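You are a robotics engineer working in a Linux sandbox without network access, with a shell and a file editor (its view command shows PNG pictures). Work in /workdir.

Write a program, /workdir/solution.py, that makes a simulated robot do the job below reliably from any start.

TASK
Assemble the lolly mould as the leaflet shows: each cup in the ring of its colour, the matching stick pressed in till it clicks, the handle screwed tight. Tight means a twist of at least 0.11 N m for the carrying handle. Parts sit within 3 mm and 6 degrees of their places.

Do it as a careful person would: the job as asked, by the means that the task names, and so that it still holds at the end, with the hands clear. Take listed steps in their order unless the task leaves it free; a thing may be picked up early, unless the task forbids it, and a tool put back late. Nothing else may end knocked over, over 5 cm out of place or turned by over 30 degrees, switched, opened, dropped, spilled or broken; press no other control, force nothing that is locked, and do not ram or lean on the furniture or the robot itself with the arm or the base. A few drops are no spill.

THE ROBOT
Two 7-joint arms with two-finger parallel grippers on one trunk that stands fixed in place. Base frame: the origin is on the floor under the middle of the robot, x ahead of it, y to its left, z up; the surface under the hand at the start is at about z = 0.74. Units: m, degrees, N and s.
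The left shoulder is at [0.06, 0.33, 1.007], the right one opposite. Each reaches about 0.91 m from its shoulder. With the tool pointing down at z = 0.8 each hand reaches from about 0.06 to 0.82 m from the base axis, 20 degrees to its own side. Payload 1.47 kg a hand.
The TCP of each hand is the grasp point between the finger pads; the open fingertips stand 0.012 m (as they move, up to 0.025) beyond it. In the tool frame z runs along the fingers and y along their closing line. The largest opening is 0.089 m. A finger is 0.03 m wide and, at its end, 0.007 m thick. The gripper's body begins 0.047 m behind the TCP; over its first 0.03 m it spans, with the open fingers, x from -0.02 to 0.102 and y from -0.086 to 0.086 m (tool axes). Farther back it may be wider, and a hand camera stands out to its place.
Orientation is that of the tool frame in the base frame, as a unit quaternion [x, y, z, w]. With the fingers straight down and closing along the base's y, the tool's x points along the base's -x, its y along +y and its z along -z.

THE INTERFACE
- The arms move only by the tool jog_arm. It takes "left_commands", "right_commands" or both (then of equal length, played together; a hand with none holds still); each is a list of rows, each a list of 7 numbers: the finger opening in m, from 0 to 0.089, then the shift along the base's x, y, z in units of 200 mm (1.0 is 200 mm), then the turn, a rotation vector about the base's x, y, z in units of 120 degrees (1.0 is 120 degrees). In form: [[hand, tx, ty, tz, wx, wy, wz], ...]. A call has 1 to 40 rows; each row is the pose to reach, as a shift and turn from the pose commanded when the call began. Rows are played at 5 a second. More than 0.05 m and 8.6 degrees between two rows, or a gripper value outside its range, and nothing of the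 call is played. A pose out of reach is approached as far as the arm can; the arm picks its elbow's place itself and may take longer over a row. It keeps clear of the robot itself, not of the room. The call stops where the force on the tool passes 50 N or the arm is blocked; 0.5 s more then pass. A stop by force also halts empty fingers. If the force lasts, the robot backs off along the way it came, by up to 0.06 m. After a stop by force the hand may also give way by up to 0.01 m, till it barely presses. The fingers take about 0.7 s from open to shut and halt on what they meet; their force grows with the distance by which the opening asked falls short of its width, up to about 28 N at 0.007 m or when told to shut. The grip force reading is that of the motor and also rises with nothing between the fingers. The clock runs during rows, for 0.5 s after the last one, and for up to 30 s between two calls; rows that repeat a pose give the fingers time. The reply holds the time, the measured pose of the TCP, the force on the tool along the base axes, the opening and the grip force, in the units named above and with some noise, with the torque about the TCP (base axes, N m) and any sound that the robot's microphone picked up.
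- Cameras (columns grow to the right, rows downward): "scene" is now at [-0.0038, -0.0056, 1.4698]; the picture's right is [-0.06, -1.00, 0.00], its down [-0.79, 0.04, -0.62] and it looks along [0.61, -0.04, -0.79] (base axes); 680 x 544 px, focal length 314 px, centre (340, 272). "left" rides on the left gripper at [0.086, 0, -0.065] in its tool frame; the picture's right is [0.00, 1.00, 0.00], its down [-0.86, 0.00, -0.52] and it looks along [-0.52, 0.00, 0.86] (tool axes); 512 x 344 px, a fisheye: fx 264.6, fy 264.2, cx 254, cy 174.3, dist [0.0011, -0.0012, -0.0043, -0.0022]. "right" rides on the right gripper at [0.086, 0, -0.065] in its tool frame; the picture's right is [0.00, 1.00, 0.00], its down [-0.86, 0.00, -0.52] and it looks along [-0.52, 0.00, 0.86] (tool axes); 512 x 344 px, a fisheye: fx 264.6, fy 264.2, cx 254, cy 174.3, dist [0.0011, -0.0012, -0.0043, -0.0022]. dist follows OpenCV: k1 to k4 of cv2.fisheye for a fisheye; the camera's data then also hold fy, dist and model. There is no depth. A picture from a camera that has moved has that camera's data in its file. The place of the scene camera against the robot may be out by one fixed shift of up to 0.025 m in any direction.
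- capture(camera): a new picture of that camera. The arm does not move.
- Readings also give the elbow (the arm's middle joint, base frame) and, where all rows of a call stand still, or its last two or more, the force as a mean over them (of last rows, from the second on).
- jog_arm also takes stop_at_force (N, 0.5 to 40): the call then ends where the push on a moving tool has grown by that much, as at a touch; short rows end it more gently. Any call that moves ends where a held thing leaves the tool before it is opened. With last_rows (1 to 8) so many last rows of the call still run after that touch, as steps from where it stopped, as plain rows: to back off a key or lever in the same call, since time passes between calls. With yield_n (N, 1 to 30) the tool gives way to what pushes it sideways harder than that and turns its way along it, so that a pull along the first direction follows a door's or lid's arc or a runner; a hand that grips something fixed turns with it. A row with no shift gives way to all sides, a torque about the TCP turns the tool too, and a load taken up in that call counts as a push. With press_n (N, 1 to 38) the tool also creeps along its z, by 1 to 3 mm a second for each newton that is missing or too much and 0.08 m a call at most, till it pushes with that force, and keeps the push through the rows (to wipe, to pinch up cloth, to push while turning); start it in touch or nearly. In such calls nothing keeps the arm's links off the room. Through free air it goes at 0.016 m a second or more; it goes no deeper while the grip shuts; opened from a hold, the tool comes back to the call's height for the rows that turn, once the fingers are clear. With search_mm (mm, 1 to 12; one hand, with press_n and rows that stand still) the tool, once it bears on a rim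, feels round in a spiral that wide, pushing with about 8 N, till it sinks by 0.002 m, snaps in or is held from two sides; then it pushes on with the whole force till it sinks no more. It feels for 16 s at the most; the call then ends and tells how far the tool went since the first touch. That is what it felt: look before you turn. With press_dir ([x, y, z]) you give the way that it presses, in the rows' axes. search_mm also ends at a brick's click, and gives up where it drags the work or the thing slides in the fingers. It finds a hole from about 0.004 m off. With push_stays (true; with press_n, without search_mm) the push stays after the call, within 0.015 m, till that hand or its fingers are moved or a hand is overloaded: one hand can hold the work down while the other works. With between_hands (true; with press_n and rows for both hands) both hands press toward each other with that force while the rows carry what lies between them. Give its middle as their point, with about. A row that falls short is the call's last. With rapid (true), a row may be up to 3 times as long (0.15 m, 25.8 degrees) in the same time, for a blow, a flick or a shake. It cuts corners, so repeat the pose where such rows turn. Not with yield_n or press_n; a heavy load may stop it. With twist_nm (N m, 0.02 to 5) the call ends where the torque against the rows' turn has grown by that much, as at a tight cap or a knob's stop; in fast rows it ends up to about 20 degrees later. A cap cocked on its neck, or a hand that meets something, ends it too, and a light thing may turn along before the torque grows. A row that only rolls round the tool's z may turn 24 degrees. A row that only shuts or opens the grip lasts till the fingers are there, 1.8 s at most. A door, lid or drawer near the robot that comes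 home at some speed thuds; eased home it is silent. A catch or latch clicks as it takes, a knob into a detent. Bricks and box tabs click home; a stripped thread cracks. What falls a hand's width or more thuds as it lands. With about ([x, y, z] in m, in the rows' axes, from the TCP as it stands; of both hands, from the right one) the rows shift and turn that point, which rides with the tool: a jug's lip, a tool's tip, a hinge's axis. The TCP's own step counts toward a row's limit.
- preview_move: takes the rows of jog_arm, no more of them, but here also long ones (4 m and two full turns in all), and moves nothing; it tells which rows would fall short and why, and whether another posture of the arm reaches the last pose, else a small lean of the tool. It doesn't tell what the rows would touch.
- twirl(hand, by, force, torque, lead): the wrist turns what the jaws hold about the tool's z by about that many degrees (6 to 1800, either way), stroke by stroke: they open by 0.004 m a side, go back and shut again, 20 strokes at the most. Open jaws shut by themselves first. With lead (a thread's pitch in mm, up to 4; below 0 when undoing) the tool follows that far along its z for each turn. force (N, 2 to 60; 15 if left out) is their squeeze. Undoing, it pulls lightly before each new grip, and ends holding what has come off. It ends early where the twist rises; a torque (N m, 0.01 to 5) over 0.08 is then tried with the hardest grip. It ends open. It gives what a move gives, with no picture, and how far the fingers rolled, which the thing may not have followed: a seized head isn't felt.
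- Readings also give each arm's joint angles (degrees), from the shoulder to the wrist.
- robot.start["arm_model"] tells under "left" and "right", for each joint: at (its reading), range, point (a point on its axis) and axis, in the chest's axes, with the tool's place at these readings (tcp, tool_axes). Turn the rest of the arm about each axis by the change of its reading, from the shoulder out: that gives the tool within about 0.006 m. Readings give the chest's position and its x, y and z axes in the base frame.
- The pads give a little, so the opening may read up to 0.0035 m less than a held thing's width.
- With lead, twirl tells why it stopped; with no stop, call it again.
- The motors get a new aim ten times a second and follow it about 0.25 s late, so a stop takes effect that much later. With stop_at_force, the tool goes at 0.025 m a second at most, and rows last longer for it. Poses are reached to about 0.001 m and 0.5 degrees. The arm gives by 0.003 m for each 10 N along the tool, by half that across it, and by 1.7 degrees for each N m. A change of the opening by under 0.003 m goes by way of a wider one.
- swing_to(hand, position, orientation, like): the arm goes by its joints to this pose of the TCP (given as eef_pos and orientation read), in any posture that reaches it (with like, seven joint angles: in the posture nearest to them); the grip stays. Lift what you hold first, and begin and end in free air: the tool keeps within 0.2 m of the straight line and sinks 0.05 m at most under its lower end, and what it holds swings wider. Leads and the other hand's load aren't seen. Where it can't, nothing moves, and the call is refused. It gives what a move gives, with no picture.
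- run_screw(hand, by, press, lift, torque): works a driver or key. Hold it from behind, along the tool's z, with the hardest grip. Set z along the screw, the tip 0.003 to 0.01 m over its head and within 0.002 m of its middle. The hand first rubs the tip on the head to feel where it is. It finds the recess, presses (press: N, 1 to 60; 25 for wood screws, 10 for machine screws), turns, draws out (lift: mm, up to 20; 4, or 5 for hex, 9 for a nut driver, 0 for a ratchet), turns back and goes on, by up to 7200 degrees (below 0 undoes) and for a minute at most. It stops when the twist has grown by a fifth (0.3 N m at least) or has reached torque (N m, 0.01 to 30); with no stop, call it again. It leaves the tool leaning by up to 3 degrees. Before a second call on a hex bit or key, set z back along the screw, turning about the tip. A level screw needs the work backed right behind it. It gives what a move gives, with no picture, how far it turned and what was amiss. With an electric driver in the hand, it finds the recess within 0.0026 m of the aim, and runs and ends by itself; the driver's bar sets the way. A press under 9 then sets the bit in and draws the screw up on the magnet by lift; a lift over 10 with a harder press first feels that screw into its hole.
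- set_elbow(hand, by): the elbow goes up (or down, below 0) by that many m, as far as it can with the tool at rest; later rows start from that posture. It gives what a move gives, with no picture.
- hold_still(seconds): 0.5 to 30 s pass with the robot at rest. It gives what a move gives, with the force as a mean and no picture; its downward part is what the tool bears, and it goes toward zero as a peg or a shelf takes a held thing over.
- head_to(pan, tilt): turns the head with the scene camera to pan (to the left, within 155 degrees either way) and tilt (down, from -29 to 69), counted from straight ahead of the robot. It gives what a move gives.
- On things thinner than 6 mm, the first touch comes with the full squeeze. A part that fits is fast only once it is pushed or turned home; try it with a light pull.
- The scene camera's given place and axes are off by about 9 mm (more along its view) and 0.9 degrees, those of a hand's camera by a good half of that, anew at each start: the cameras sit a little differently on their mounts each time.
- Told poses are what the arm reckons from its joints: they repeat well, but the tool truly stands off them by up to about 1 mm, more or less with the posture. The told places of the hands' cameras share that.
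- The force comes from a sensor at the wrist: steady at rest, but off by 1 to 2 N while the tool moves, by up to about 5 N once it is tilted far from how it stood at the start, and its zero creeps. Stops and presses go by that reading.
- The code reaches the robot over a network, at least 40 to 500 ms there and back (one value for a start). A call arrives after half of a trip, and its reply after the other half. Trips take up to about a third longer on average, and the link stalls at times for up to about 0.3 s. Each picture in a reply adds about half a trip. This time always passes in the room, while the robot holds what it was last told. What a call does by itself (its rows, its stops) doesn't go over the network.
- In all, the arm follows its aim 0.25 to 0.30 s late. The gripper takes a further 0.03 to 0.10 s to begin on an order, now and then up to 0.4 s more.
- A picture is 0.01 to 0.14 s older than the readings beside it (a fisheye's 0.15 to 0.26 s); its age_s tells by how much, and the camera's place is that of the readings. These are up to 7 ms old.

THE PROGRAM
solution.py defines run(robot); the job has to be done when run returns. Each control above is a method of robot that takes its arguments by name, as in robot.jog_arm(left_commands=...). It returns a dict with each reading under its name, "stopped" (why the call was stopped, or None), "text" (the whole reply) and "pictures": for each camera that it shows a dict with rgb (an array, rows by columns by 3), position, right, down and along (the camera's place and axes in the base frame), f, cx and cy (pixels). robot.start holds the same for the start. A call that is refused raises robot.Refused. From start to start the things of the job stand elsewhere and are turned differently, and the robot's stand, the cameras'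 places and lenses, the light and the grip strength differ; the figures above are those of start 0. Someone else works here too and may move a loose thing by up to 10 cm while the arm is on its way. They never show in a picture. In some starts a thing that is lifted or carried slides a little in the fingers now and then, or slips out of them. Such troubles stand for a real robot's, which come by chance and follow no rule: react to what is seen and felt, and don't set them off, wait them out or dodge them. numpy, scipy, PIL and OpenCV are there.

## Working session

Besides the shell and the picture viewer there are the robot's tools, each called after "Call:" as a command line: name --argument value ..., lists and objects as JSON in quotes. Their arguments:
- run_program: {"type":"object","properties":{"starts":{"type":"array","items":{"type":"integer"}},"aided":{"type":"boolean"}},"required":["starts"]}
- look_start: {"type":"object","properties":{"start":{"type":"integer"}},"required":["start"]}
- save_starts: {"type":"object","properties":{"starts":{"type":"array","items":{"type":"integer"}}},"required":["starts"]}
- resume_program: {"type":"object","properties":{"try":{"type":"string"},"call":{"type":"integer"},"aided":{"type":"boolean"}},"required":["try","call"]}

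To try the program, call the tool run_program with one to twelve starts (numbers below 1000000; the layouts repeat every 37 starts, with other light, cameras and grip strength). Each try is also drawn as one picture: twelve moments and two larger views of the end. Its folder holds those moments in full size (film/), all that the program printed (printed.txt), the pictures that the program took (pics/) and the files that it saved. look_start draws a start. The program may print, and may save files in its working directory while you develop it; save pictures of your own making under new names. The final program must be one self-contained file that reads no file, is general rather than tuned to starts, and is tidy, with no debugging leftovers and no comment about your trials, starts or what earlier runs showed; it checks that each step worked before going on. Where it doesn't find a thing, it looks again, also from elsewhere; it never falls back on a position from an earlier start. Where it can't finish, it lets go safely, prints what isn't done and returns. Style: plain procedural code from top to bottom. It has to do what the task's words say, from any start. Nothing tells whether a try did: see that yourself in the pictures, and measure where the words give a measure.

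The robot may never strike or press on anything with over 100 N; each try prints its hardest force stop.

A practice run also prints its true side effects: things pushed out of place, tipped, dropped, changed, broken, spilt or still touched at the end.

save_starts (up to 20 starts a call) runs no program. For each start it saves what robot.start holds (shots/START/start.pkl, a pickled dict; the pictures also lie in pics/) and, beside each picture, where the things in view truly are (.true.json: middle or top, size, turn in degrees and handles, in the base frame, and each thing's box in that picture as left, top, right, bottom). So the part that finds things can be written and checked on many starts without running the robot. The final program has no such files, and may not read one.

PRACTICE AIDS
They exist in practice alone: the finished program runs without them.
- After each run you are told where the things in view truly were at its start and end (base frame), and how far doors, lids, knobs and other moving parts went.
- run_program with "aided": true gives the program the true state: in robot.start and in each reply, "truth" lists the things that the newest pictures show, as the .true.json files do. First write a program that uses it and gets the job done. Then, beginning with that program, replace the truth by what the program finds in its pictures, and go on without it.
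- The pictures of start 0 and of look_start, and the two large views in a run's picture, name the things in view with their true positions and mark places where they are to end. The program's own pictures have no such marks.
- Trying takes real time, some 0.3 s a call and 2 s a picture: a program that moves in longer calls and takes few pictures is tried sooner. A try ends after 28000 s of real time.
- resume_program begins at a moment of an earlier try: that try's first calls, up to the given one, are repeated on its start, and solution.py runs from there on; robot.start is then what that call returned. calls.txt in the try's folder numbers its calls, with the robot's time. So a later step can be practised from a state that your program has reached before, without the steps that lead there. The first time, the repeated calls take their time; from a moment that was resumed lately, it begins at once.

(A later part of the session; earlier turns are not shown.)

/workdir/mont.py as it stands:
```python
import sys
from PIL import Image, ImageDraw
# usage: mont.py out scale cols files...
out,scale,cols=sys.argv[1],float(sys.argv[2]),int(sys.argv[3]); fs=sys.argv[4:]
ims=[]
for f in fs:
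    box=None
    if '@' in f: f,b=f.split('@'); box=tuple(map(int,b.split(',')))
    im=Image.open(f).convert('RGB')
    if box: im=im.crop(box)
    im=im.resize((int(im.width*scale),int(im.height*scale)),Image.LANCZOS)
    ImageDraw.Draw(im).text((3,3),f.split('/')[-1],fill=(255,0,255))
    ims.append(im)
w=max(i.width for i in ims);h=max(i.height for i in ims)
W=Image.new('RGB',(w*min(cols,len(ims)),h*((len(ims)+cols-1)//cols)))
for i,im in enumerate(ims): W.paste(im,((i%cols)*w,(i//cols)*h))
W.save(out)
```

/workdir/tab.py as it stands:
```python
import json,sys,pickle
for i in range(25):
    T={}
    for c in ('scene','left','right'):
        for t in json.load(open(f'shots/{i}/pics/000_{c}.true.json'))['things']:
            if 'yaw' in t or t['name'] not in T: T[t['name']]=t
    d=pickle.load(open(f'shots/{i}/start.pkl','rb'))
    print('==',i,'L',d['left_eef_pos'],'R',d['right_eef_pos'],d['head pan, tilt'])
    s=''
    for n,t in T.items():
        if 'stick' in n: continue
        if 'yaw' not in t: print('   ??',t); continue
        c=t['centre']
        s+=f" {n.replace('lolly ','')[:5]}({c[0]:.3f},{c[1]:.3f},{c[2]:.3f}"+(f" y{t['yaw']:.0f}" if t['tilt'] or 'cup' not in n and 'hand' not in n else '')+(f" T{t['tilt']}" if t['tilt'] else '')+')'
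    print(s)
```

View /workdir/v/a.png

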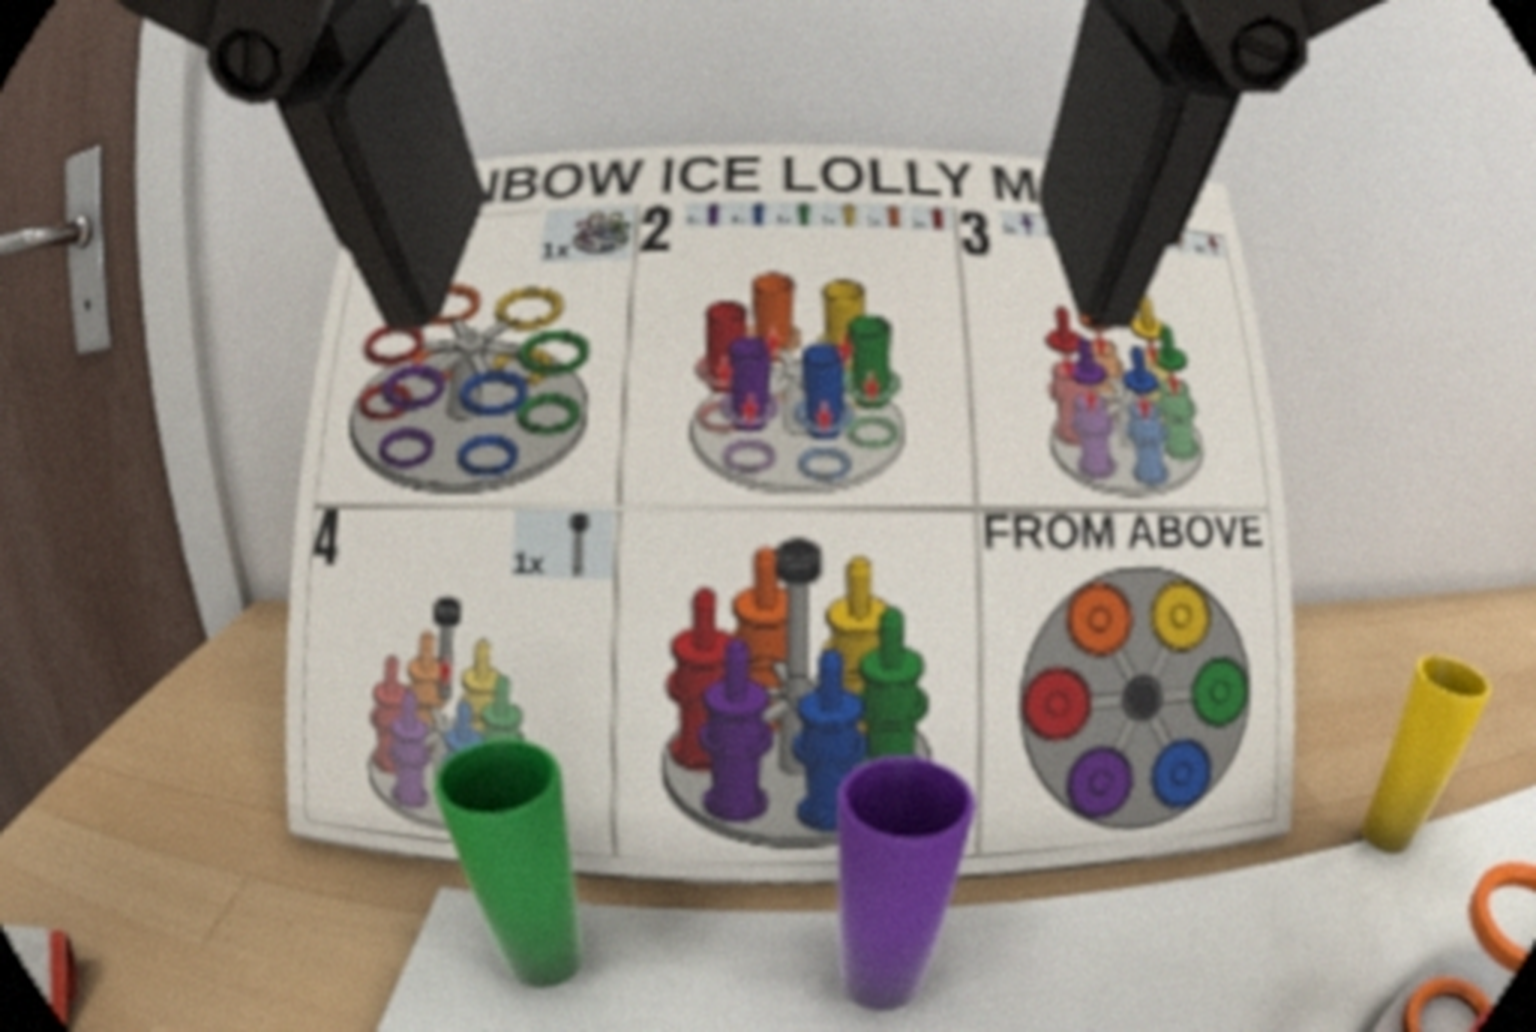

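View /workdir/v/b.png

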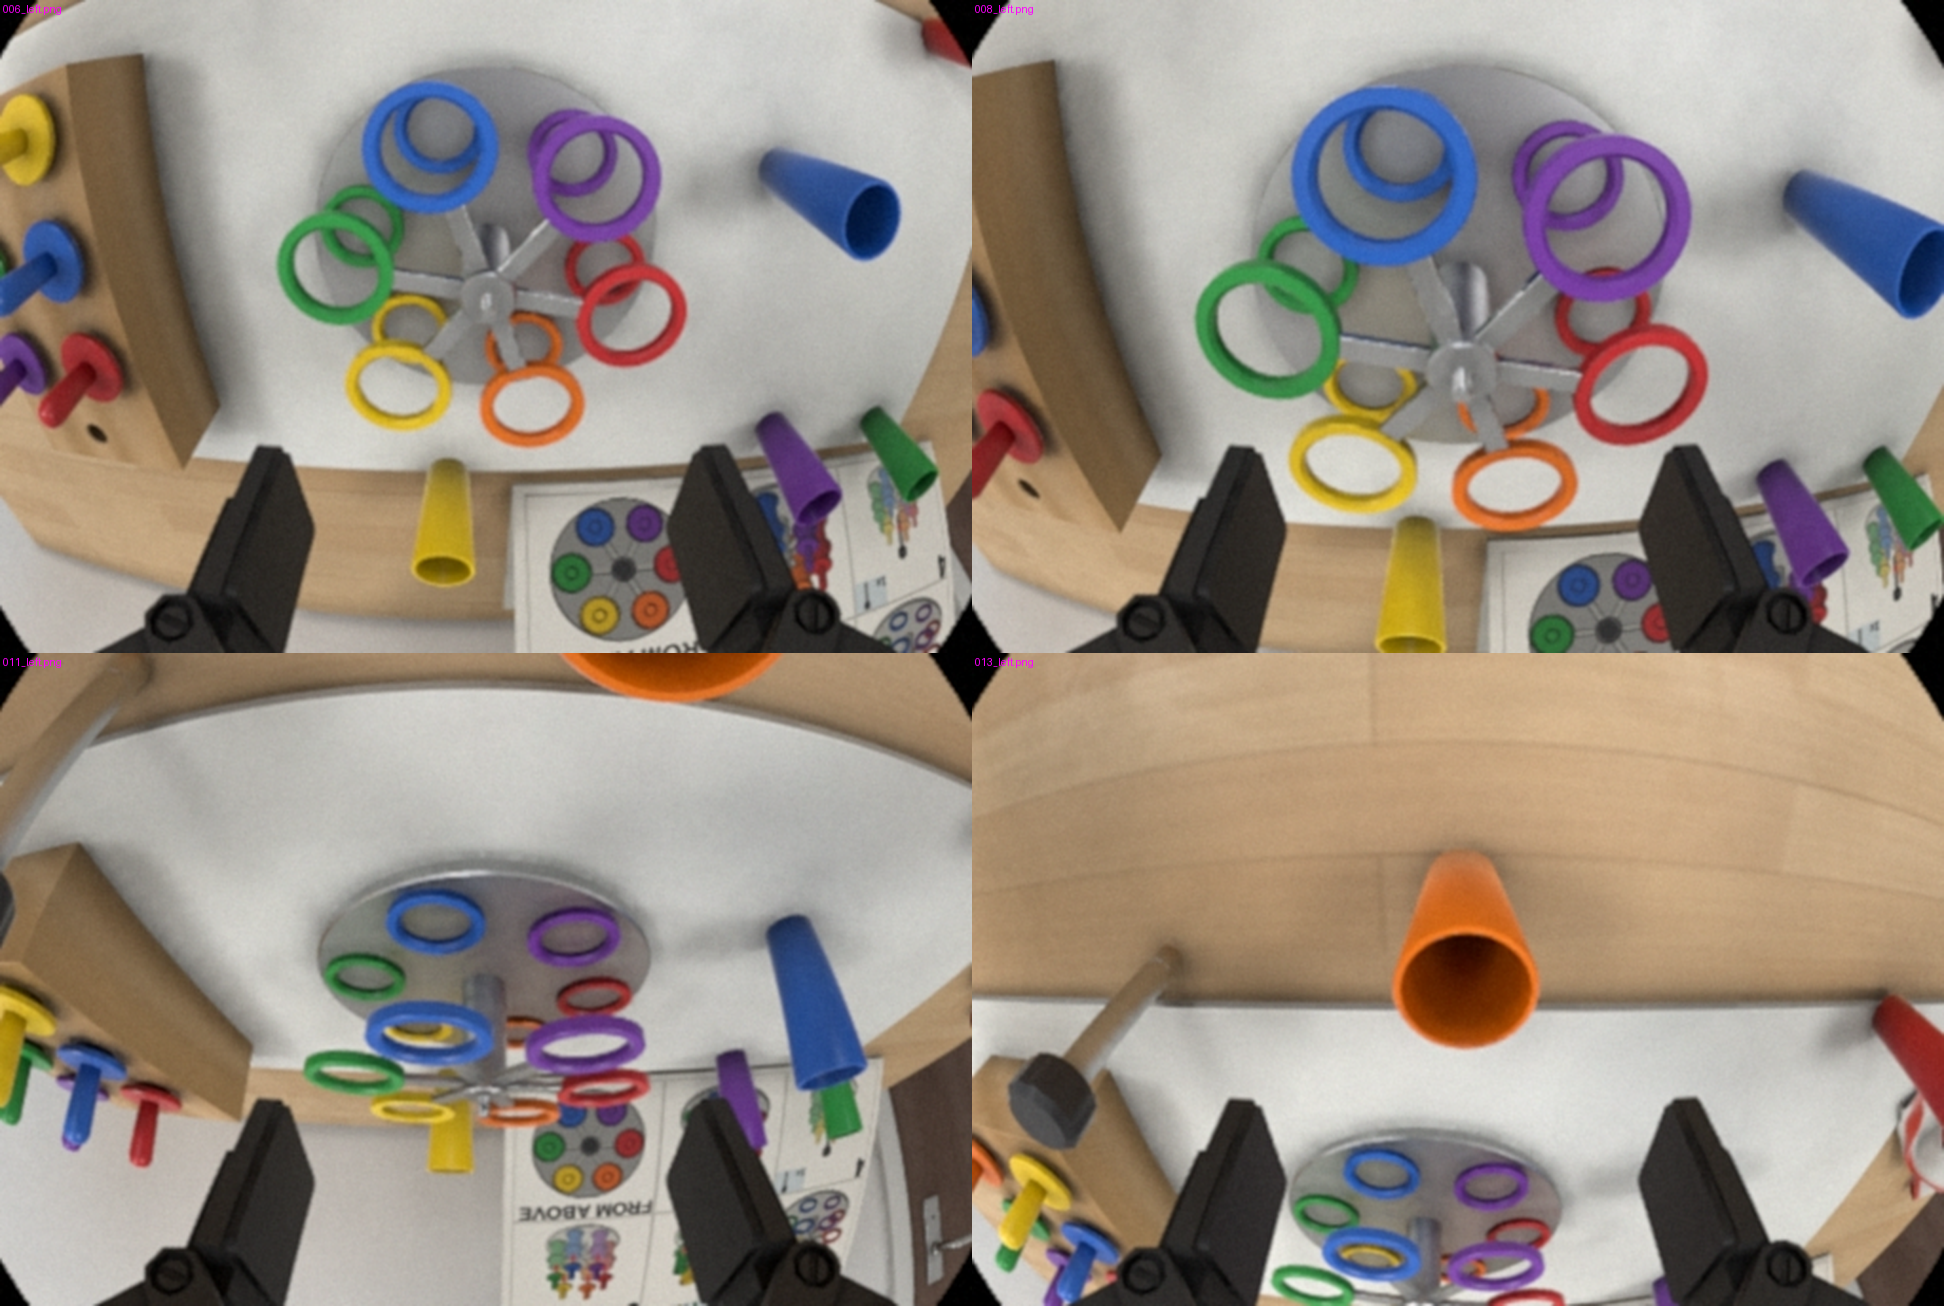

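View /workdir/v/c.png

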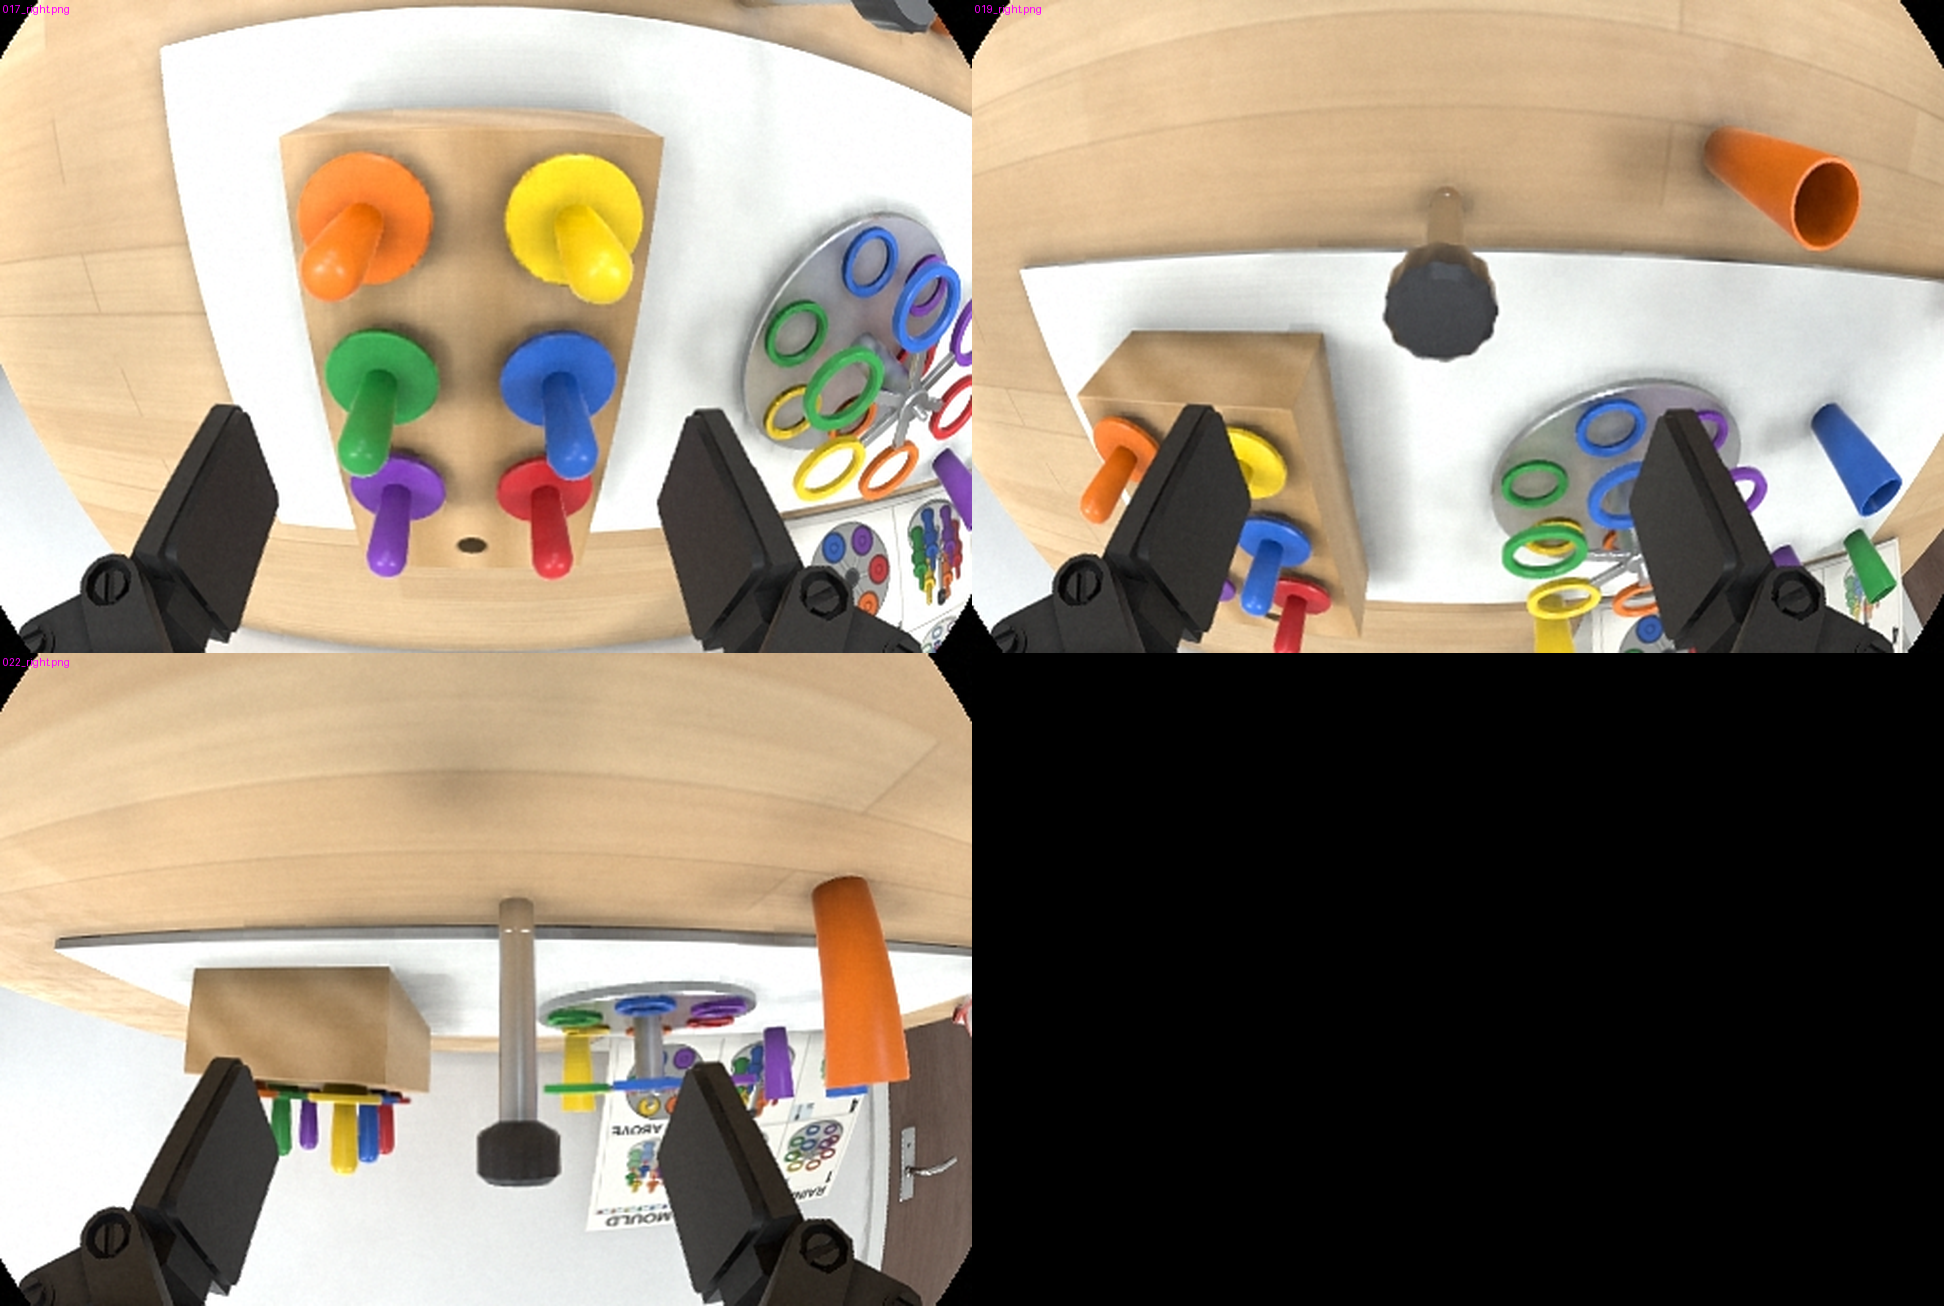

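```bash
cd /workdir
cat > dev.py <<'E'
import numpy as np, json, cv2, pickle, glob
from PIL import Image
def load(f):
    f=f.replace('.png','')
    d=json.load(open(f+'.json')); d={k:(np.array(v) if isinstance(v,list) else v) for k,v in d.items()}
    d['rgb']=np.array(Image.open(f+'.png').convert('RGB')); return d
def truth(i):
    T={}
    for c in ('scene','left','right'):
        for t in json.load(open(f'shots/{i}/pics/000_{c}.true.json'))['things']: T[t['name']]=t
    return T
E
cat > m1.py <<'E'
from dev import *
from scipy.optimize import least_squares
from scipy.spatial.transform import Rotation as Rot
from scipy.ndimage import map_coordinates
P='runs/004_start0/pics/'
pics=[load(P+n) for n in ('006_left','008_left','011_left','013_left')]
def proj(p,X,e):
    R=np.array([p['right'],p['down'],p['along']]); c=(X-p['position'])@R.T
    c=Rot.from_rotvec(e[3:]).apply(c-e[:3])
    r=np.hypot(c[:,0],c[:,1]); t=np.arctan2(r,c[:,2]); k=p['dist']
    td=t*(1+k[0]*t**2+k[1]*t**4+k[2]*t**6+k[3]*t**8)
    return np.stack([p['cx']+p['f']*td*c[:,0]/r,p['cy']+p['fy']*td*c[:,1]/r],1)
# ring centres (upper) clicked in 1.9x montage
up={0:{'b':(430,147),'p':(596,177),'r':(632,314),'o':(532,404),'y':(399,386),'g':(336,266)},
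    1:{'b':(1384-972,175),'p':(1607-972,217),'r':(1640-972,383),'o':(1515-972,484),'y':(1353-972,464),'g':(1268-972,328)},
    2:{'b':(428,1030-653),'p':(585,1042-653),'r':(604,1085-653),'o':(522,1110-653),'y':(412,1107-653),'g':(354,1071-653)}}
lo={2:{'b':(435,920-653),'p':(574,936-653),'r':(594,996-653),'g':(364,975-653)},0:{'b':(440,130),'p':(573,153),'g':(362,225),'r':(604,268),'y':(409,325),'o':(523,343)}}
order='roygbp'
def res(v):
    e=v[:6]; x,y,yaw,R,zu,zl=v[6:]; out=[]
    for D,z in((up,zu),(lo,zl)):
      for i,d in D.items():
        for c,uv in d.items():
            a=yaw-np.radians(60)*order.index(c)
            out+=list(proj(pics[i],np.array([[x+R*np.cos(a),y+R*np.sin(a),z]]),e)[0]-np.array(uv)/1.9)
    return np.r_[out,e[:3]/0.004,e[3:]/0.008,(x-.637)/.0003,(y+.02)/.0003]
s=least_squares(res,np.r_[np.zeros(6),.637,-.02,1.4,.058,.81,.755]); print(s.x.round(4),np.degrees(s.x[8]),np.abs(s.fun).mean())
E
python3 m1.py; P=runs/004_start0/pics; python3 mont.py v/a.png 6 2 $P/008_left.png@160,40,320,230 $P/022_right.png@230,110,420,300
```

```text
[-2.2000e-03  6.0000e-04 -3.4000e-03 -7.8000e-03 -5.0000e-03  9.0000e-04
  6.3690e-01 -2.0000e-02  1.3931e+00  6.0900e-02  8.0900e-01  7.5810e-01] 79.8178630916008 0.44582208854994765
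```

View /workdir/v/a.png

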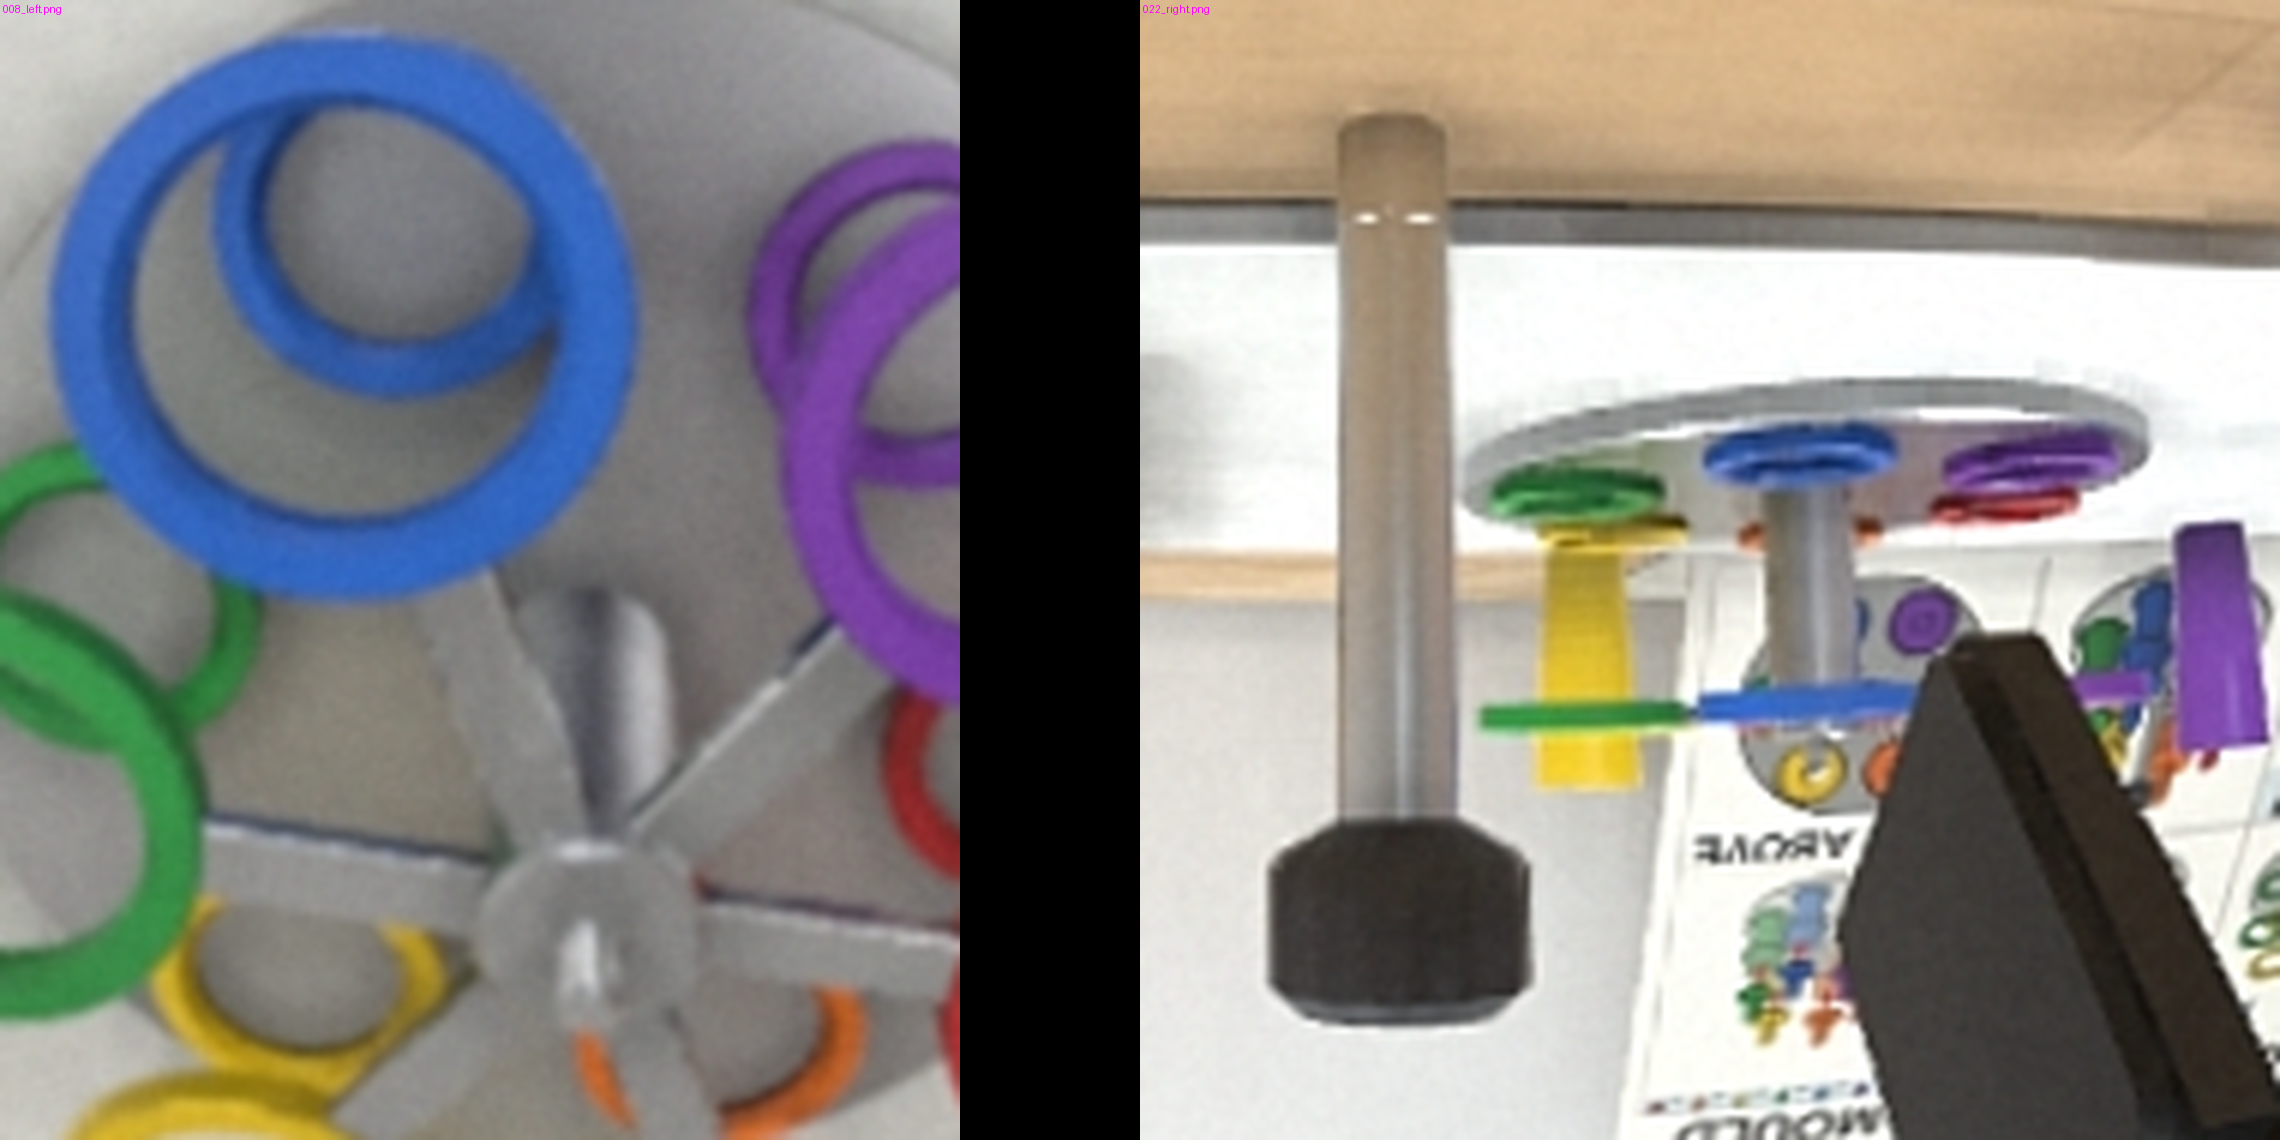

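```bash
cd /workdir; cat > xlib.py <<'E'
import numpy as np, json, pickle, time
from scipy.spatial.transform import Rotation as Rot
S={}
COL=['red','orange','yellow','green','blue','purple']
def ori(psi,phi=0):
    return Rot.from_euler('ZY',[psi,-phi],degrees=True)*Rot.from_quat([1,0,0,0])
def note(r,tag='',h=None):
    S['r']=r
    if 'truth' in r and r['truth']:
        t=r['truth']; t=t['things'] if isinstance(t,dict) else t
        for a in t: S['T'][a['name']]=a
    std=('clock','left_e','right_e','left_o','right_o','left_w','right_w','left_f','right_f','left_g','right_g','left_j','right_j','chest','head','left joints','right joints')
    extra=[l for l in r['text'].split('\n') if not l.startswith(std)]
    if h: print(f"{r['clock']:.1f} {tag} {h[0]} p={r[h+'_eef_pos']} F={r[h+'_wrist_force']} T={r[h+'_wrist_torque']} gap={r[h+'_finger_gap']} gf={r[h+'_gripper_force']} j={[round(a) for a in r[h+'_joint angles']]}",r['stopped'] or '',*extra)
    return r
def init(robot):
    S['robot']=robot; S['T']={}; note(robot.start); S['gap']={h:0.089 for h in('left','right')}
    S['ang']={}
    for h in('left','right'):
        M=Rot.from_quat(robot.start[h+'_orientation']).as_matrix()
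        psi=np.degrees(np.arctan2(M[0,1],-M[1,1]))
        if h=='left' and psi>150: psi-=360
        if h=='right' and psi<-150: psi+=360
        S['ang'][h]=np.array([psi,np.degrees(np.arctan2(M[2,0],-M[2,2]))])
def pose(h): return np.array(S['r'][h+'_eef_pos']),Rot.from_quat(S['r'][h+'_orientation'])
def go(h,p=None,psi=None,phi=None,gap=None,step=0.04,hold=0,tag='go',d=None,**kw):
    p0,R0=pose(h); a0=S['ang'][h]
    p=p0 if p is None else np.array(p,float)
    if d is not None: p=p+d
    a=np.array([a0[0] if psi is None else psi,a0[1] if phi is None else phi],float)
    if gap is not None: S['gap'][h]=gap
    n=int(max(np.linalg.norm(p-p0)/step,np.linalg.norm(a-a0)/7.5))+1
    P=[(p0+(p-p0)*k/n,ori(*(a0+(a-a0)*k/n))) for k in range(1,n+1)]; P+=P[-1:]*hold
    for i in range(0,len(P),20):
        p0,R0=pose(h)
        rows=[[S['gap'][h],*((q-p0)/0.2),*(np.degrees((R*R0.inv()).as_rotvec())/120)] for q,R in P[i:i+20]]
        r=note(S['robot'].jog_arm(**{h+'_commands':rows},**kw),tag,h)
        if r['stopped']: break
    S['ang'][h]=a
    return r
def grip(h,g,n=2):
    S['gap'][h]=g
    return note(S['robot'].jog_arm(**{h+'_commands':[[g,0,0,0,0,0,0]]*n}),'grip',h)
def still(h,n=5,tag='still',**kw):
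    return note(S['robot'].jog_arm(**{h+'_commands':[[S['gap'][h],0,0,0,0,0,0]]*n},**kw),tag,h)
def cap(c):
    r=note(S['robot'].capture(camera=c)); return r['pictures'][c]
def tr(n):
    t=S['T'][n]; print('   TRUTH',{k:v for k,v in t.items() if k not in('box','size')}); return t
def ring(c):
    t=S['T']['lolly stand']; a=np.radians(t['yaw']+180-60*COL.index(c))
    return np.array(t['centre'][:2])+0.0605*np.array([np.cos(a),np.sin(a)])
E
cat > e1.py <<'E'
def run(robot):
    init(robot); L,R='left','right'
    go(R,[0.35,-0.45,1.05],psi=90)
    go(L,[0.592,0.134,0.97],psi=-20); cap(L)
    go(L,[0.592,0.134,0.86],gap=0.06); cap(L)
    go(L,[0.592,0.134,0.826],step=0.02); grip(L,0.0); cap(L); tr('blue lolly cup')
    go(L,d=[0,0,0.11],hold=3); cap(L); tr('blue lolly cup')
    q=ring('blue'); print(q)
    go(L,[*q,0.90]); cap(L); tr('blue lolly cup')
    go(L,[*q,0.845],step=0.02,stop_at_force=5); cap(L);tr('blue lolly cup')
    go(L,[*q,0.82],step=0.003,stop_at_force=4); cap(L);tr('blue lolly cup');tr('lolly stand')
    grip(L,0.05); go(L,d=[0,0,0.08]); cap(L);tr('blue lolly cup');tr('lolly stand')
    go(L,[0.45,0.35,1.0])
    s=S['T']['blue lolly stick']['centre']
    go(R,[s[0],s[1],0.95],psi=10,gap=0.04); cap(R)
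    go(R,[s[0],s[1],0.88]); cap(R)
    go(R,[s[0],s[1],0.842],step=0.02); grip(R,0.0); cap(R)
    go(R,d=[0,0,0.1],step=0.02,hold=3); cap(R); tr('blue lolly stick')
    go(R,[*q,0.96])
    go(L,[0.52,0.20,0.93],psi=-70,phi=80); cap(L)
    go(R,[*q,0.925]); cap(R); cap(L);tr('blue lolly stick')
    go(R,[*q,0.885],step=0.02,stop_at_force=4); cap(R); cap(L)
    go(R,[*q,0.85],step=0.002,stop_at_force=3); cap(R); cap(L);tr('blue lolly stick')
    for i in range(14):
        r=go(R,d=[0,0,-0.001],hold=2)
        if r['right_wrist_force'][2]>30: break
    cap(R); cap(L);tr('blue lolly stick');tr('blue lolly cup')
    grip(R,0.04); go(R,d=[0,0,0.08]); cap(R);cap(L);tr('blue lolly stick');tr('blue lolly cup')
E
cat xlib.py e1.py > solution.py
```

```text
(no output)
```

Call:
run_program --starts '[0]' --aided true

```text
start 0: the program crashed; ended at 10 s after 4 calls; force stops 0; side effects: none; picture: runs/005_start0/film.png
truly, at the start (base frame, m): lolly stand middle [0.637, -0.02, 0.787], turned -100.0 degrees; red lolly cup middle [0.486, 0.247, 0.789], turned -132.0 degrees; orange lolly cup middle [0.427, 0.001, 0.78], turned -90.0 degrees; yellow lolly cup middle [0.8, -0.044, 0.788], turned 45.0 degrees; green lolly cup middle [0.773, 0.293, 0.789], turned 101.0 degrees; blue lolly cup middle [0.592, 0.134, 0.788], turned -69.0 degrees; purple lolly cup middle [0.769, 0.184, 0.789], turned 110.0 degrees; red lolly stick middle [0.671, -0.223, 0.81], turned -90.0 degrees; orange lolly stick middle [0.551, -0.287, 0.81], turned -90.0 degrees; yellow lolly stick middle [0.551, -0.223, 0.81], turned -90.0 degrees; green lolly stick middle [0.611, -0.287, 0.81], turned -90.0 degrees; blue lolly stick middle [0.611, -0.223, 0.81], turned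 -90.0 degrees; purple lolly stick middle [0.671, -0.287, 0.81], turned -90.0 degrees; carrying handle middle [0.459, -0.133, 0.794], turned -175.0 degrees; drying block middle [0.636, -0.255, 0.779], turned -90.0 degrees; white backdrop board middle [0.641, -0.03, 0.744], turned -90.0 degrees
truly, at the end (base frame, m): lolly stand middle [0.637, -0.02, 0.787], turned -100.0 degrees; red lolly cup middle [0.486, 0.247, 0.789], turned -132.0 degrees; orange lolly cup middle [0.427, 0.001, 0.78], turned -90.0 degrees; yellow lolly cup middle [0.8, -0.044, 0.788], turned 45.0 degrees; green lolly cup middle [0.773, 0.293, 0.789], turned 101.0 degrees; blue lolly cup middle [0.592, 0.134, 0.788], turned -69.0 degrees; purple lolly cup middle [0.769, 0.184, 0.789], turned 110.0 degrees; red lolly stick middle [0.671, -0.223, 0.81], turned -90.0 degrees; orange lolly stick middle [0.551, -0.287, 0.81], turned -90.0 degrees; yellow lolly stick middle [0.551, -0.223, 0.81], turned -90.0 degrees; green lolly stick middle [0.611, -0.287, 0.81], turned -90.0 degrees; blue lolly stick middle [0.611, -0.223, 0.81], turned -90.0 degrees; purple lolly stick middle [0.671, -0.287, 0.81], turned -90.0 degrees; carrying handle middle [0.459, -0.133, 0.794], turned -175.0 degrees; white backdrop board middle [0.641, -0.03, 0.744], turned -90.0 degrees; lolly mould leaflet middle [0.916, 0.21, 0.873], turned -90.0 degrees
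3.3 go r p=[0.3499, -0.4503, 1.0498] F=[-0.1, -0.1, 0.1] T=[0.0, -0.01, 0.0] gap=0.0888 gf=0.0 j=[36, -47, -40, 131, -28, 89, -82] 
8.2 go l p=[0.5735, 0.1301, 0.9785] F=[0.1, 0.0, 0.3] T=[0.0, 0.01, 0.0] gap=0.0888 gf=0.0 j=[36, 16, -17, 96, 5, 69, -16] 
9.4 go l p=[0.5914, 0.1339, 0.9704] F=[0.4, -0.3, 0.0] T=[0.04, 0.05, 0.01] gap=0.0888 gf=0.1 j=[38, 20, -21, 92, 8, 69, -5] 
Traceback (most recent call last):
  File "solution.py", line 57, in run
    go(L,[0.592,0.134,0.86],gap=0.06); cap(L)
    ~~^^^^^^^^^^^^^^^^^^^^^^^^^^^^^^^
  File "solution.py", line 27, in go
    p0,R0=pose(h); a0=S['ang'][h]
          ~~~~^^^
  File "solution.py", line 25, in pose
    def pose(h): return np.array(S['r'][h+'_eef_pos']),Rot.from_quat(S['r'][h+'_orientation'])
                                 ~~~~~~^^^^^^^^^^^^^^
KeyError: 'left_eef_pos'
```

```bash
cd /workdir; cat $(ls -d runs/* | tail -1)/printed.txt | cut -c1-260
```

```text
3.3 go r p=[0.3499, -0.4503, 1.0498] F=[-0.1, -0.1, 0.1] T=[0.0, -0.01, 0.0] gap=0.0888 gf=0.0 j=[36, -47, -40, 131, -28, 89, -82] 
8.2 go l p=[0.5735, 0.1301, 0.9785] F=[0.1, 0.0, 0.3] T=[0.0, 0.01, 0.0] gap=0.0888 gf=0.0 j=[36, 16, -17, 96, 5, 69, -16] 
9.4 go l p=[0.5914, 0.1339, 0.9704] F=[0.4, -0.3, 0.0] T=[0.04, 0.05, 0.01] gap=0.0888 gf=0.1 j=[38, 20, -21, 92, 8, 69, -5] 
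Traceback (most recent call last):
  File "solution.py", line 57, in run
    go(L,[0.592,0.134,0.86],gap=0.06); cap(L)
    ~~^^^^^^^^^^^^^^^^^^^^^^^^^^^^^^^
  File "solution.py", line 27, in go
    p0,R0=pose(h); a0=S['ang'][h]
          ~~~~^^^
  File "solution.py", line 25, in pose
    def pose(h): return np.array(S['r'][h+'_eef_pos']),Rot.from_quat(S['r'][h+'_orientation'])
                                 ~~~~~~^^^^^^^^^^^^^^
KeyError: 'left_eef_pos'
```

```bash
cd /workdir; sed -i "s/^    S\['r'\]=r$/    S.setdefault('r',{}).update(r)/" xlib.py; cat xlib.py e1.py > solution.py
```

```text
(no output)
```

Call:
run_program --starts '[0]' --aided true

```text
start 0: the program ran to its end; ended at 87 s after 62 calls; force stops 0; side effects: none; picture: runs/006_start0/film.png
truly, at the start (base frame, m): lolly stand middle [0.637, -0.02, 0.787], turned -100.0 degrees; red lolly cup middle [0.486, 0.247, 0.789], turned -132.0 degrees; orange lolly cup middle [0.427, 0.001, 0.78], turned -90.0 degrees; yellow lolly cup middle [0.8, -0.044, 0.788], turned 45.0 degrees; green lolly cup middle [0.773, 0.293, 0.789], turned 101.0 degrees; blue lolly cup middle [0.592, 0.134, 0.788], turned -69.0 degrees; purple lolly cup middle [0.769, 0.184, 0.789], turned 110.0 degrees; red lolly stick middle [0.671, -0.223, 0.81], turned -90.0 degrees; orange lolly stick middle [0.551, -0.287, 0.81], turned -90.0 degrees; yellow lolly stick middle [0.551, -0.223, 0.81], turned -90.0 degrees; green lolly stick middle [0.611, -0.287, 0.81], turned -90.0 degrees; blue lolly stick middle [0.611, -0.223, 0.81], turned -90.0 degrees; purple lolly stick middle [0.671, -0.287, 0.81], turned -90.0 degrees; carrying handle middle [0.459, -0.133, 0.794], turned -175.0 degrees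; drying block middle [0.636, -0.255, 0.779], turned -90.0 degrees; white backdrop board middle [0.641, -0.03, 0.744], turned -90.0 degrees
truly, at the end (base frame, m): lolly stand middle [0.637, -0.02, 0.787], turned -100.0 degrees; red lolly cup middle [0.486, 0.247, 0.789], turned -132.0 degrees; orange lolly cup middle [0.427, 0.001, 0.78], turned -90.0 degrees; yellow lolly cup middle [0.8, -0.044, 0.788], turned 45.0 degrees; green lolly cup middle [0.773, 0.293, 0.789], turned 101.0 degrees; blue lolly cup middle [0.581, -0.04, 0.796], turned -66.0 degrees; purple lolly cup middle [0.769, 0.184, 0.789], turned 110.0 degrees; red lolly stick middle [0.671, -0.222, 0.81], turned -90.0 degrees; orange lolly stick middle [0.551, -0.286, 0.81], turned -90.0 degrees; yellow lolly stick middle [0.551, -0.222, 0.81], turned -90.0 degrees; green lolly stick middle [0.611, -0.286, 0.81], turned -90.0 degrees; blue lolly stick middle [0.581, -0.04, 0.831], turned -93.0 degrees; purple lolly stick middle [0.671, -0.286, 0.81], turned -90.0 degrees; carrying handle middle [0.459, -0.133, 0.794], turned -175.0 degrees; white backdrop board middle [0.641, -0.03, 0.744], turned -90.0 degrees; drying block middle [0.636, -0.254, 0.779], turned -90.0 degrees

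70.7 go r p=[0.5813, -0.0397, 0.8667] F=[-1.7, -0.6, 9.0] T=[-0.08, 0.07, 0.0] gap=0.0148 gf=27.7 j=[53, 33, -30, 92, 18, 59, 8]  left_mean force: [0.17, -0.07, -0.09] right_mean force: [-1.53, -0.51, 9.15]
72.1 go r p=[0.5813, -0.0397, 0.8666] F=[-2.2, -0.7, 10.6] T=[-0.08, 0.07, 0.0] gap=0.0148 gf=27.6 j=[53, 33, -30, 93, 18, 59, 8]  left_mean force: [0.14, 0.0, -0.1] right_mean force: [-2.17, -0.76, 10.59]
73.5 go r p=[0.5812, -0.0394, 0.8663] F=[-2.9, -0.9, 12.1] T=[-0.12, 0.09, -0.01] gap=0.0148 gf=27.8 j=[53, 33, -30, 93, 18, 59, 8]  left_mean force: [0.1, 0.01, -0.2] right_mean force: [-2.88, -1.08, 12.14]
75.0 go r p=[0.5814, -0.0392, 0.8664] F=[-3.2, -1.2, 13.8] T=[-0.04, 0.12, -0.02] gap=0.0148 gf=27.9 j=[53, 33, -30, 93, 18, 59, 8]  left_mean force: [0.11, -0.04, -0.22] right_mean force: [-3.36, -1.28, 13.92]
76.4 go r p=[0.5815, -0.0393, 0.8663] F=[-2.5, -1.5, 14.6] T=[-0.12, 0.06, -0.01] gap=0.0148 gf=28.0 j=[53, 33, -30, 93, 18, 59, 8]  left_mean force: [0.18, -0.18, -0.2] right_mean force: [-2.46, -1.44, 14.71]
77.9 go r p=[0.582, -0.0393, 0.8664] F=[-2.6, -1.6, 15.9] T=[-0.1, 0.0, -0.02] gap=0.0148 gf=28.1 j=[53, 34, -30, 92, 18, 60, 8]  left_mean force: [0.16, -0.26, -0.2] right_mean force: [-3.02, -1.82, 15.83]
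79.3 go r p=[0.5821, -0.0394, 0.8663] F=[-3.7, -2.5, 17.6] T=[-0.15, 0.1, -0.03] gap=0.0148 gf=27.2 j=[52, 34, -29, 92, 19, 60, 7]  left_mean force: [0.15, -0.28, -0.2] right_mean force: [-3.86, -2.45, 17.9]
80.8 go r p=[0.5818, -0.0393, 0.8662] F=[-4.4, -1.8, 19.2] T=[-0.14, 0.24, -0.01] gap=0.0148 gf=27.7 j=[53, 34, -29, 92, 18, 59, 8]  left_mean force: [0.04, -0.27, -0.25] right_mean force: [-4.35, -1.92, 19.33]
   TRUTH {'name': 'blue lolly stick', 'centre': [0.582, -0.039, 0.831], 'yaw': -93.0, 'tilt': 0, 'foot_top_z': [0.78, 0.882]}
   TRUTH {'name': 'blue lolly cup', 'centre': [0.582, -0.039, 0.796], 'yaw': -66.0, 'tilt': 0, 'foot_top_z': [0.756, 0.836]}
84.2 grip r p=[0.5811, -0.039, 0.8668] F=[0.1, 0.0, 0.0] T=[0.0, 0.02, 0.0] gap=0.0404 gf=0.0 j=[53, 33, -29, 93, 18, 59, 8]  left_mean force: [-0.1, -0.28, -0.2] right_mean force: [0.06, -0.04, 0.16]
86.2 go r p=[0.5801, -0.0402, 0.9316] F=[0.0, -0.1, 0.2] T=[0.01, -0.01, 0.01] gap=0.0404 gf=0.1 j=[52, 30, -30, 87, 16, 68, 10] 
   TRUTH {'name': 'blue lolly stick', 'centre': [0.581, -0.04, 0.831], 'yaw': -93.0, 'tilt': 0, 'foot_top_z': [0.78, 0.882]}
   TRUTH {'name': 'blue lolly cup', 'centre': [0.581, -0.04, 0.796], 'yaw': -66.0, 'tilt': 0, 'foot_top_z': [0.756, 0.836]}
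```

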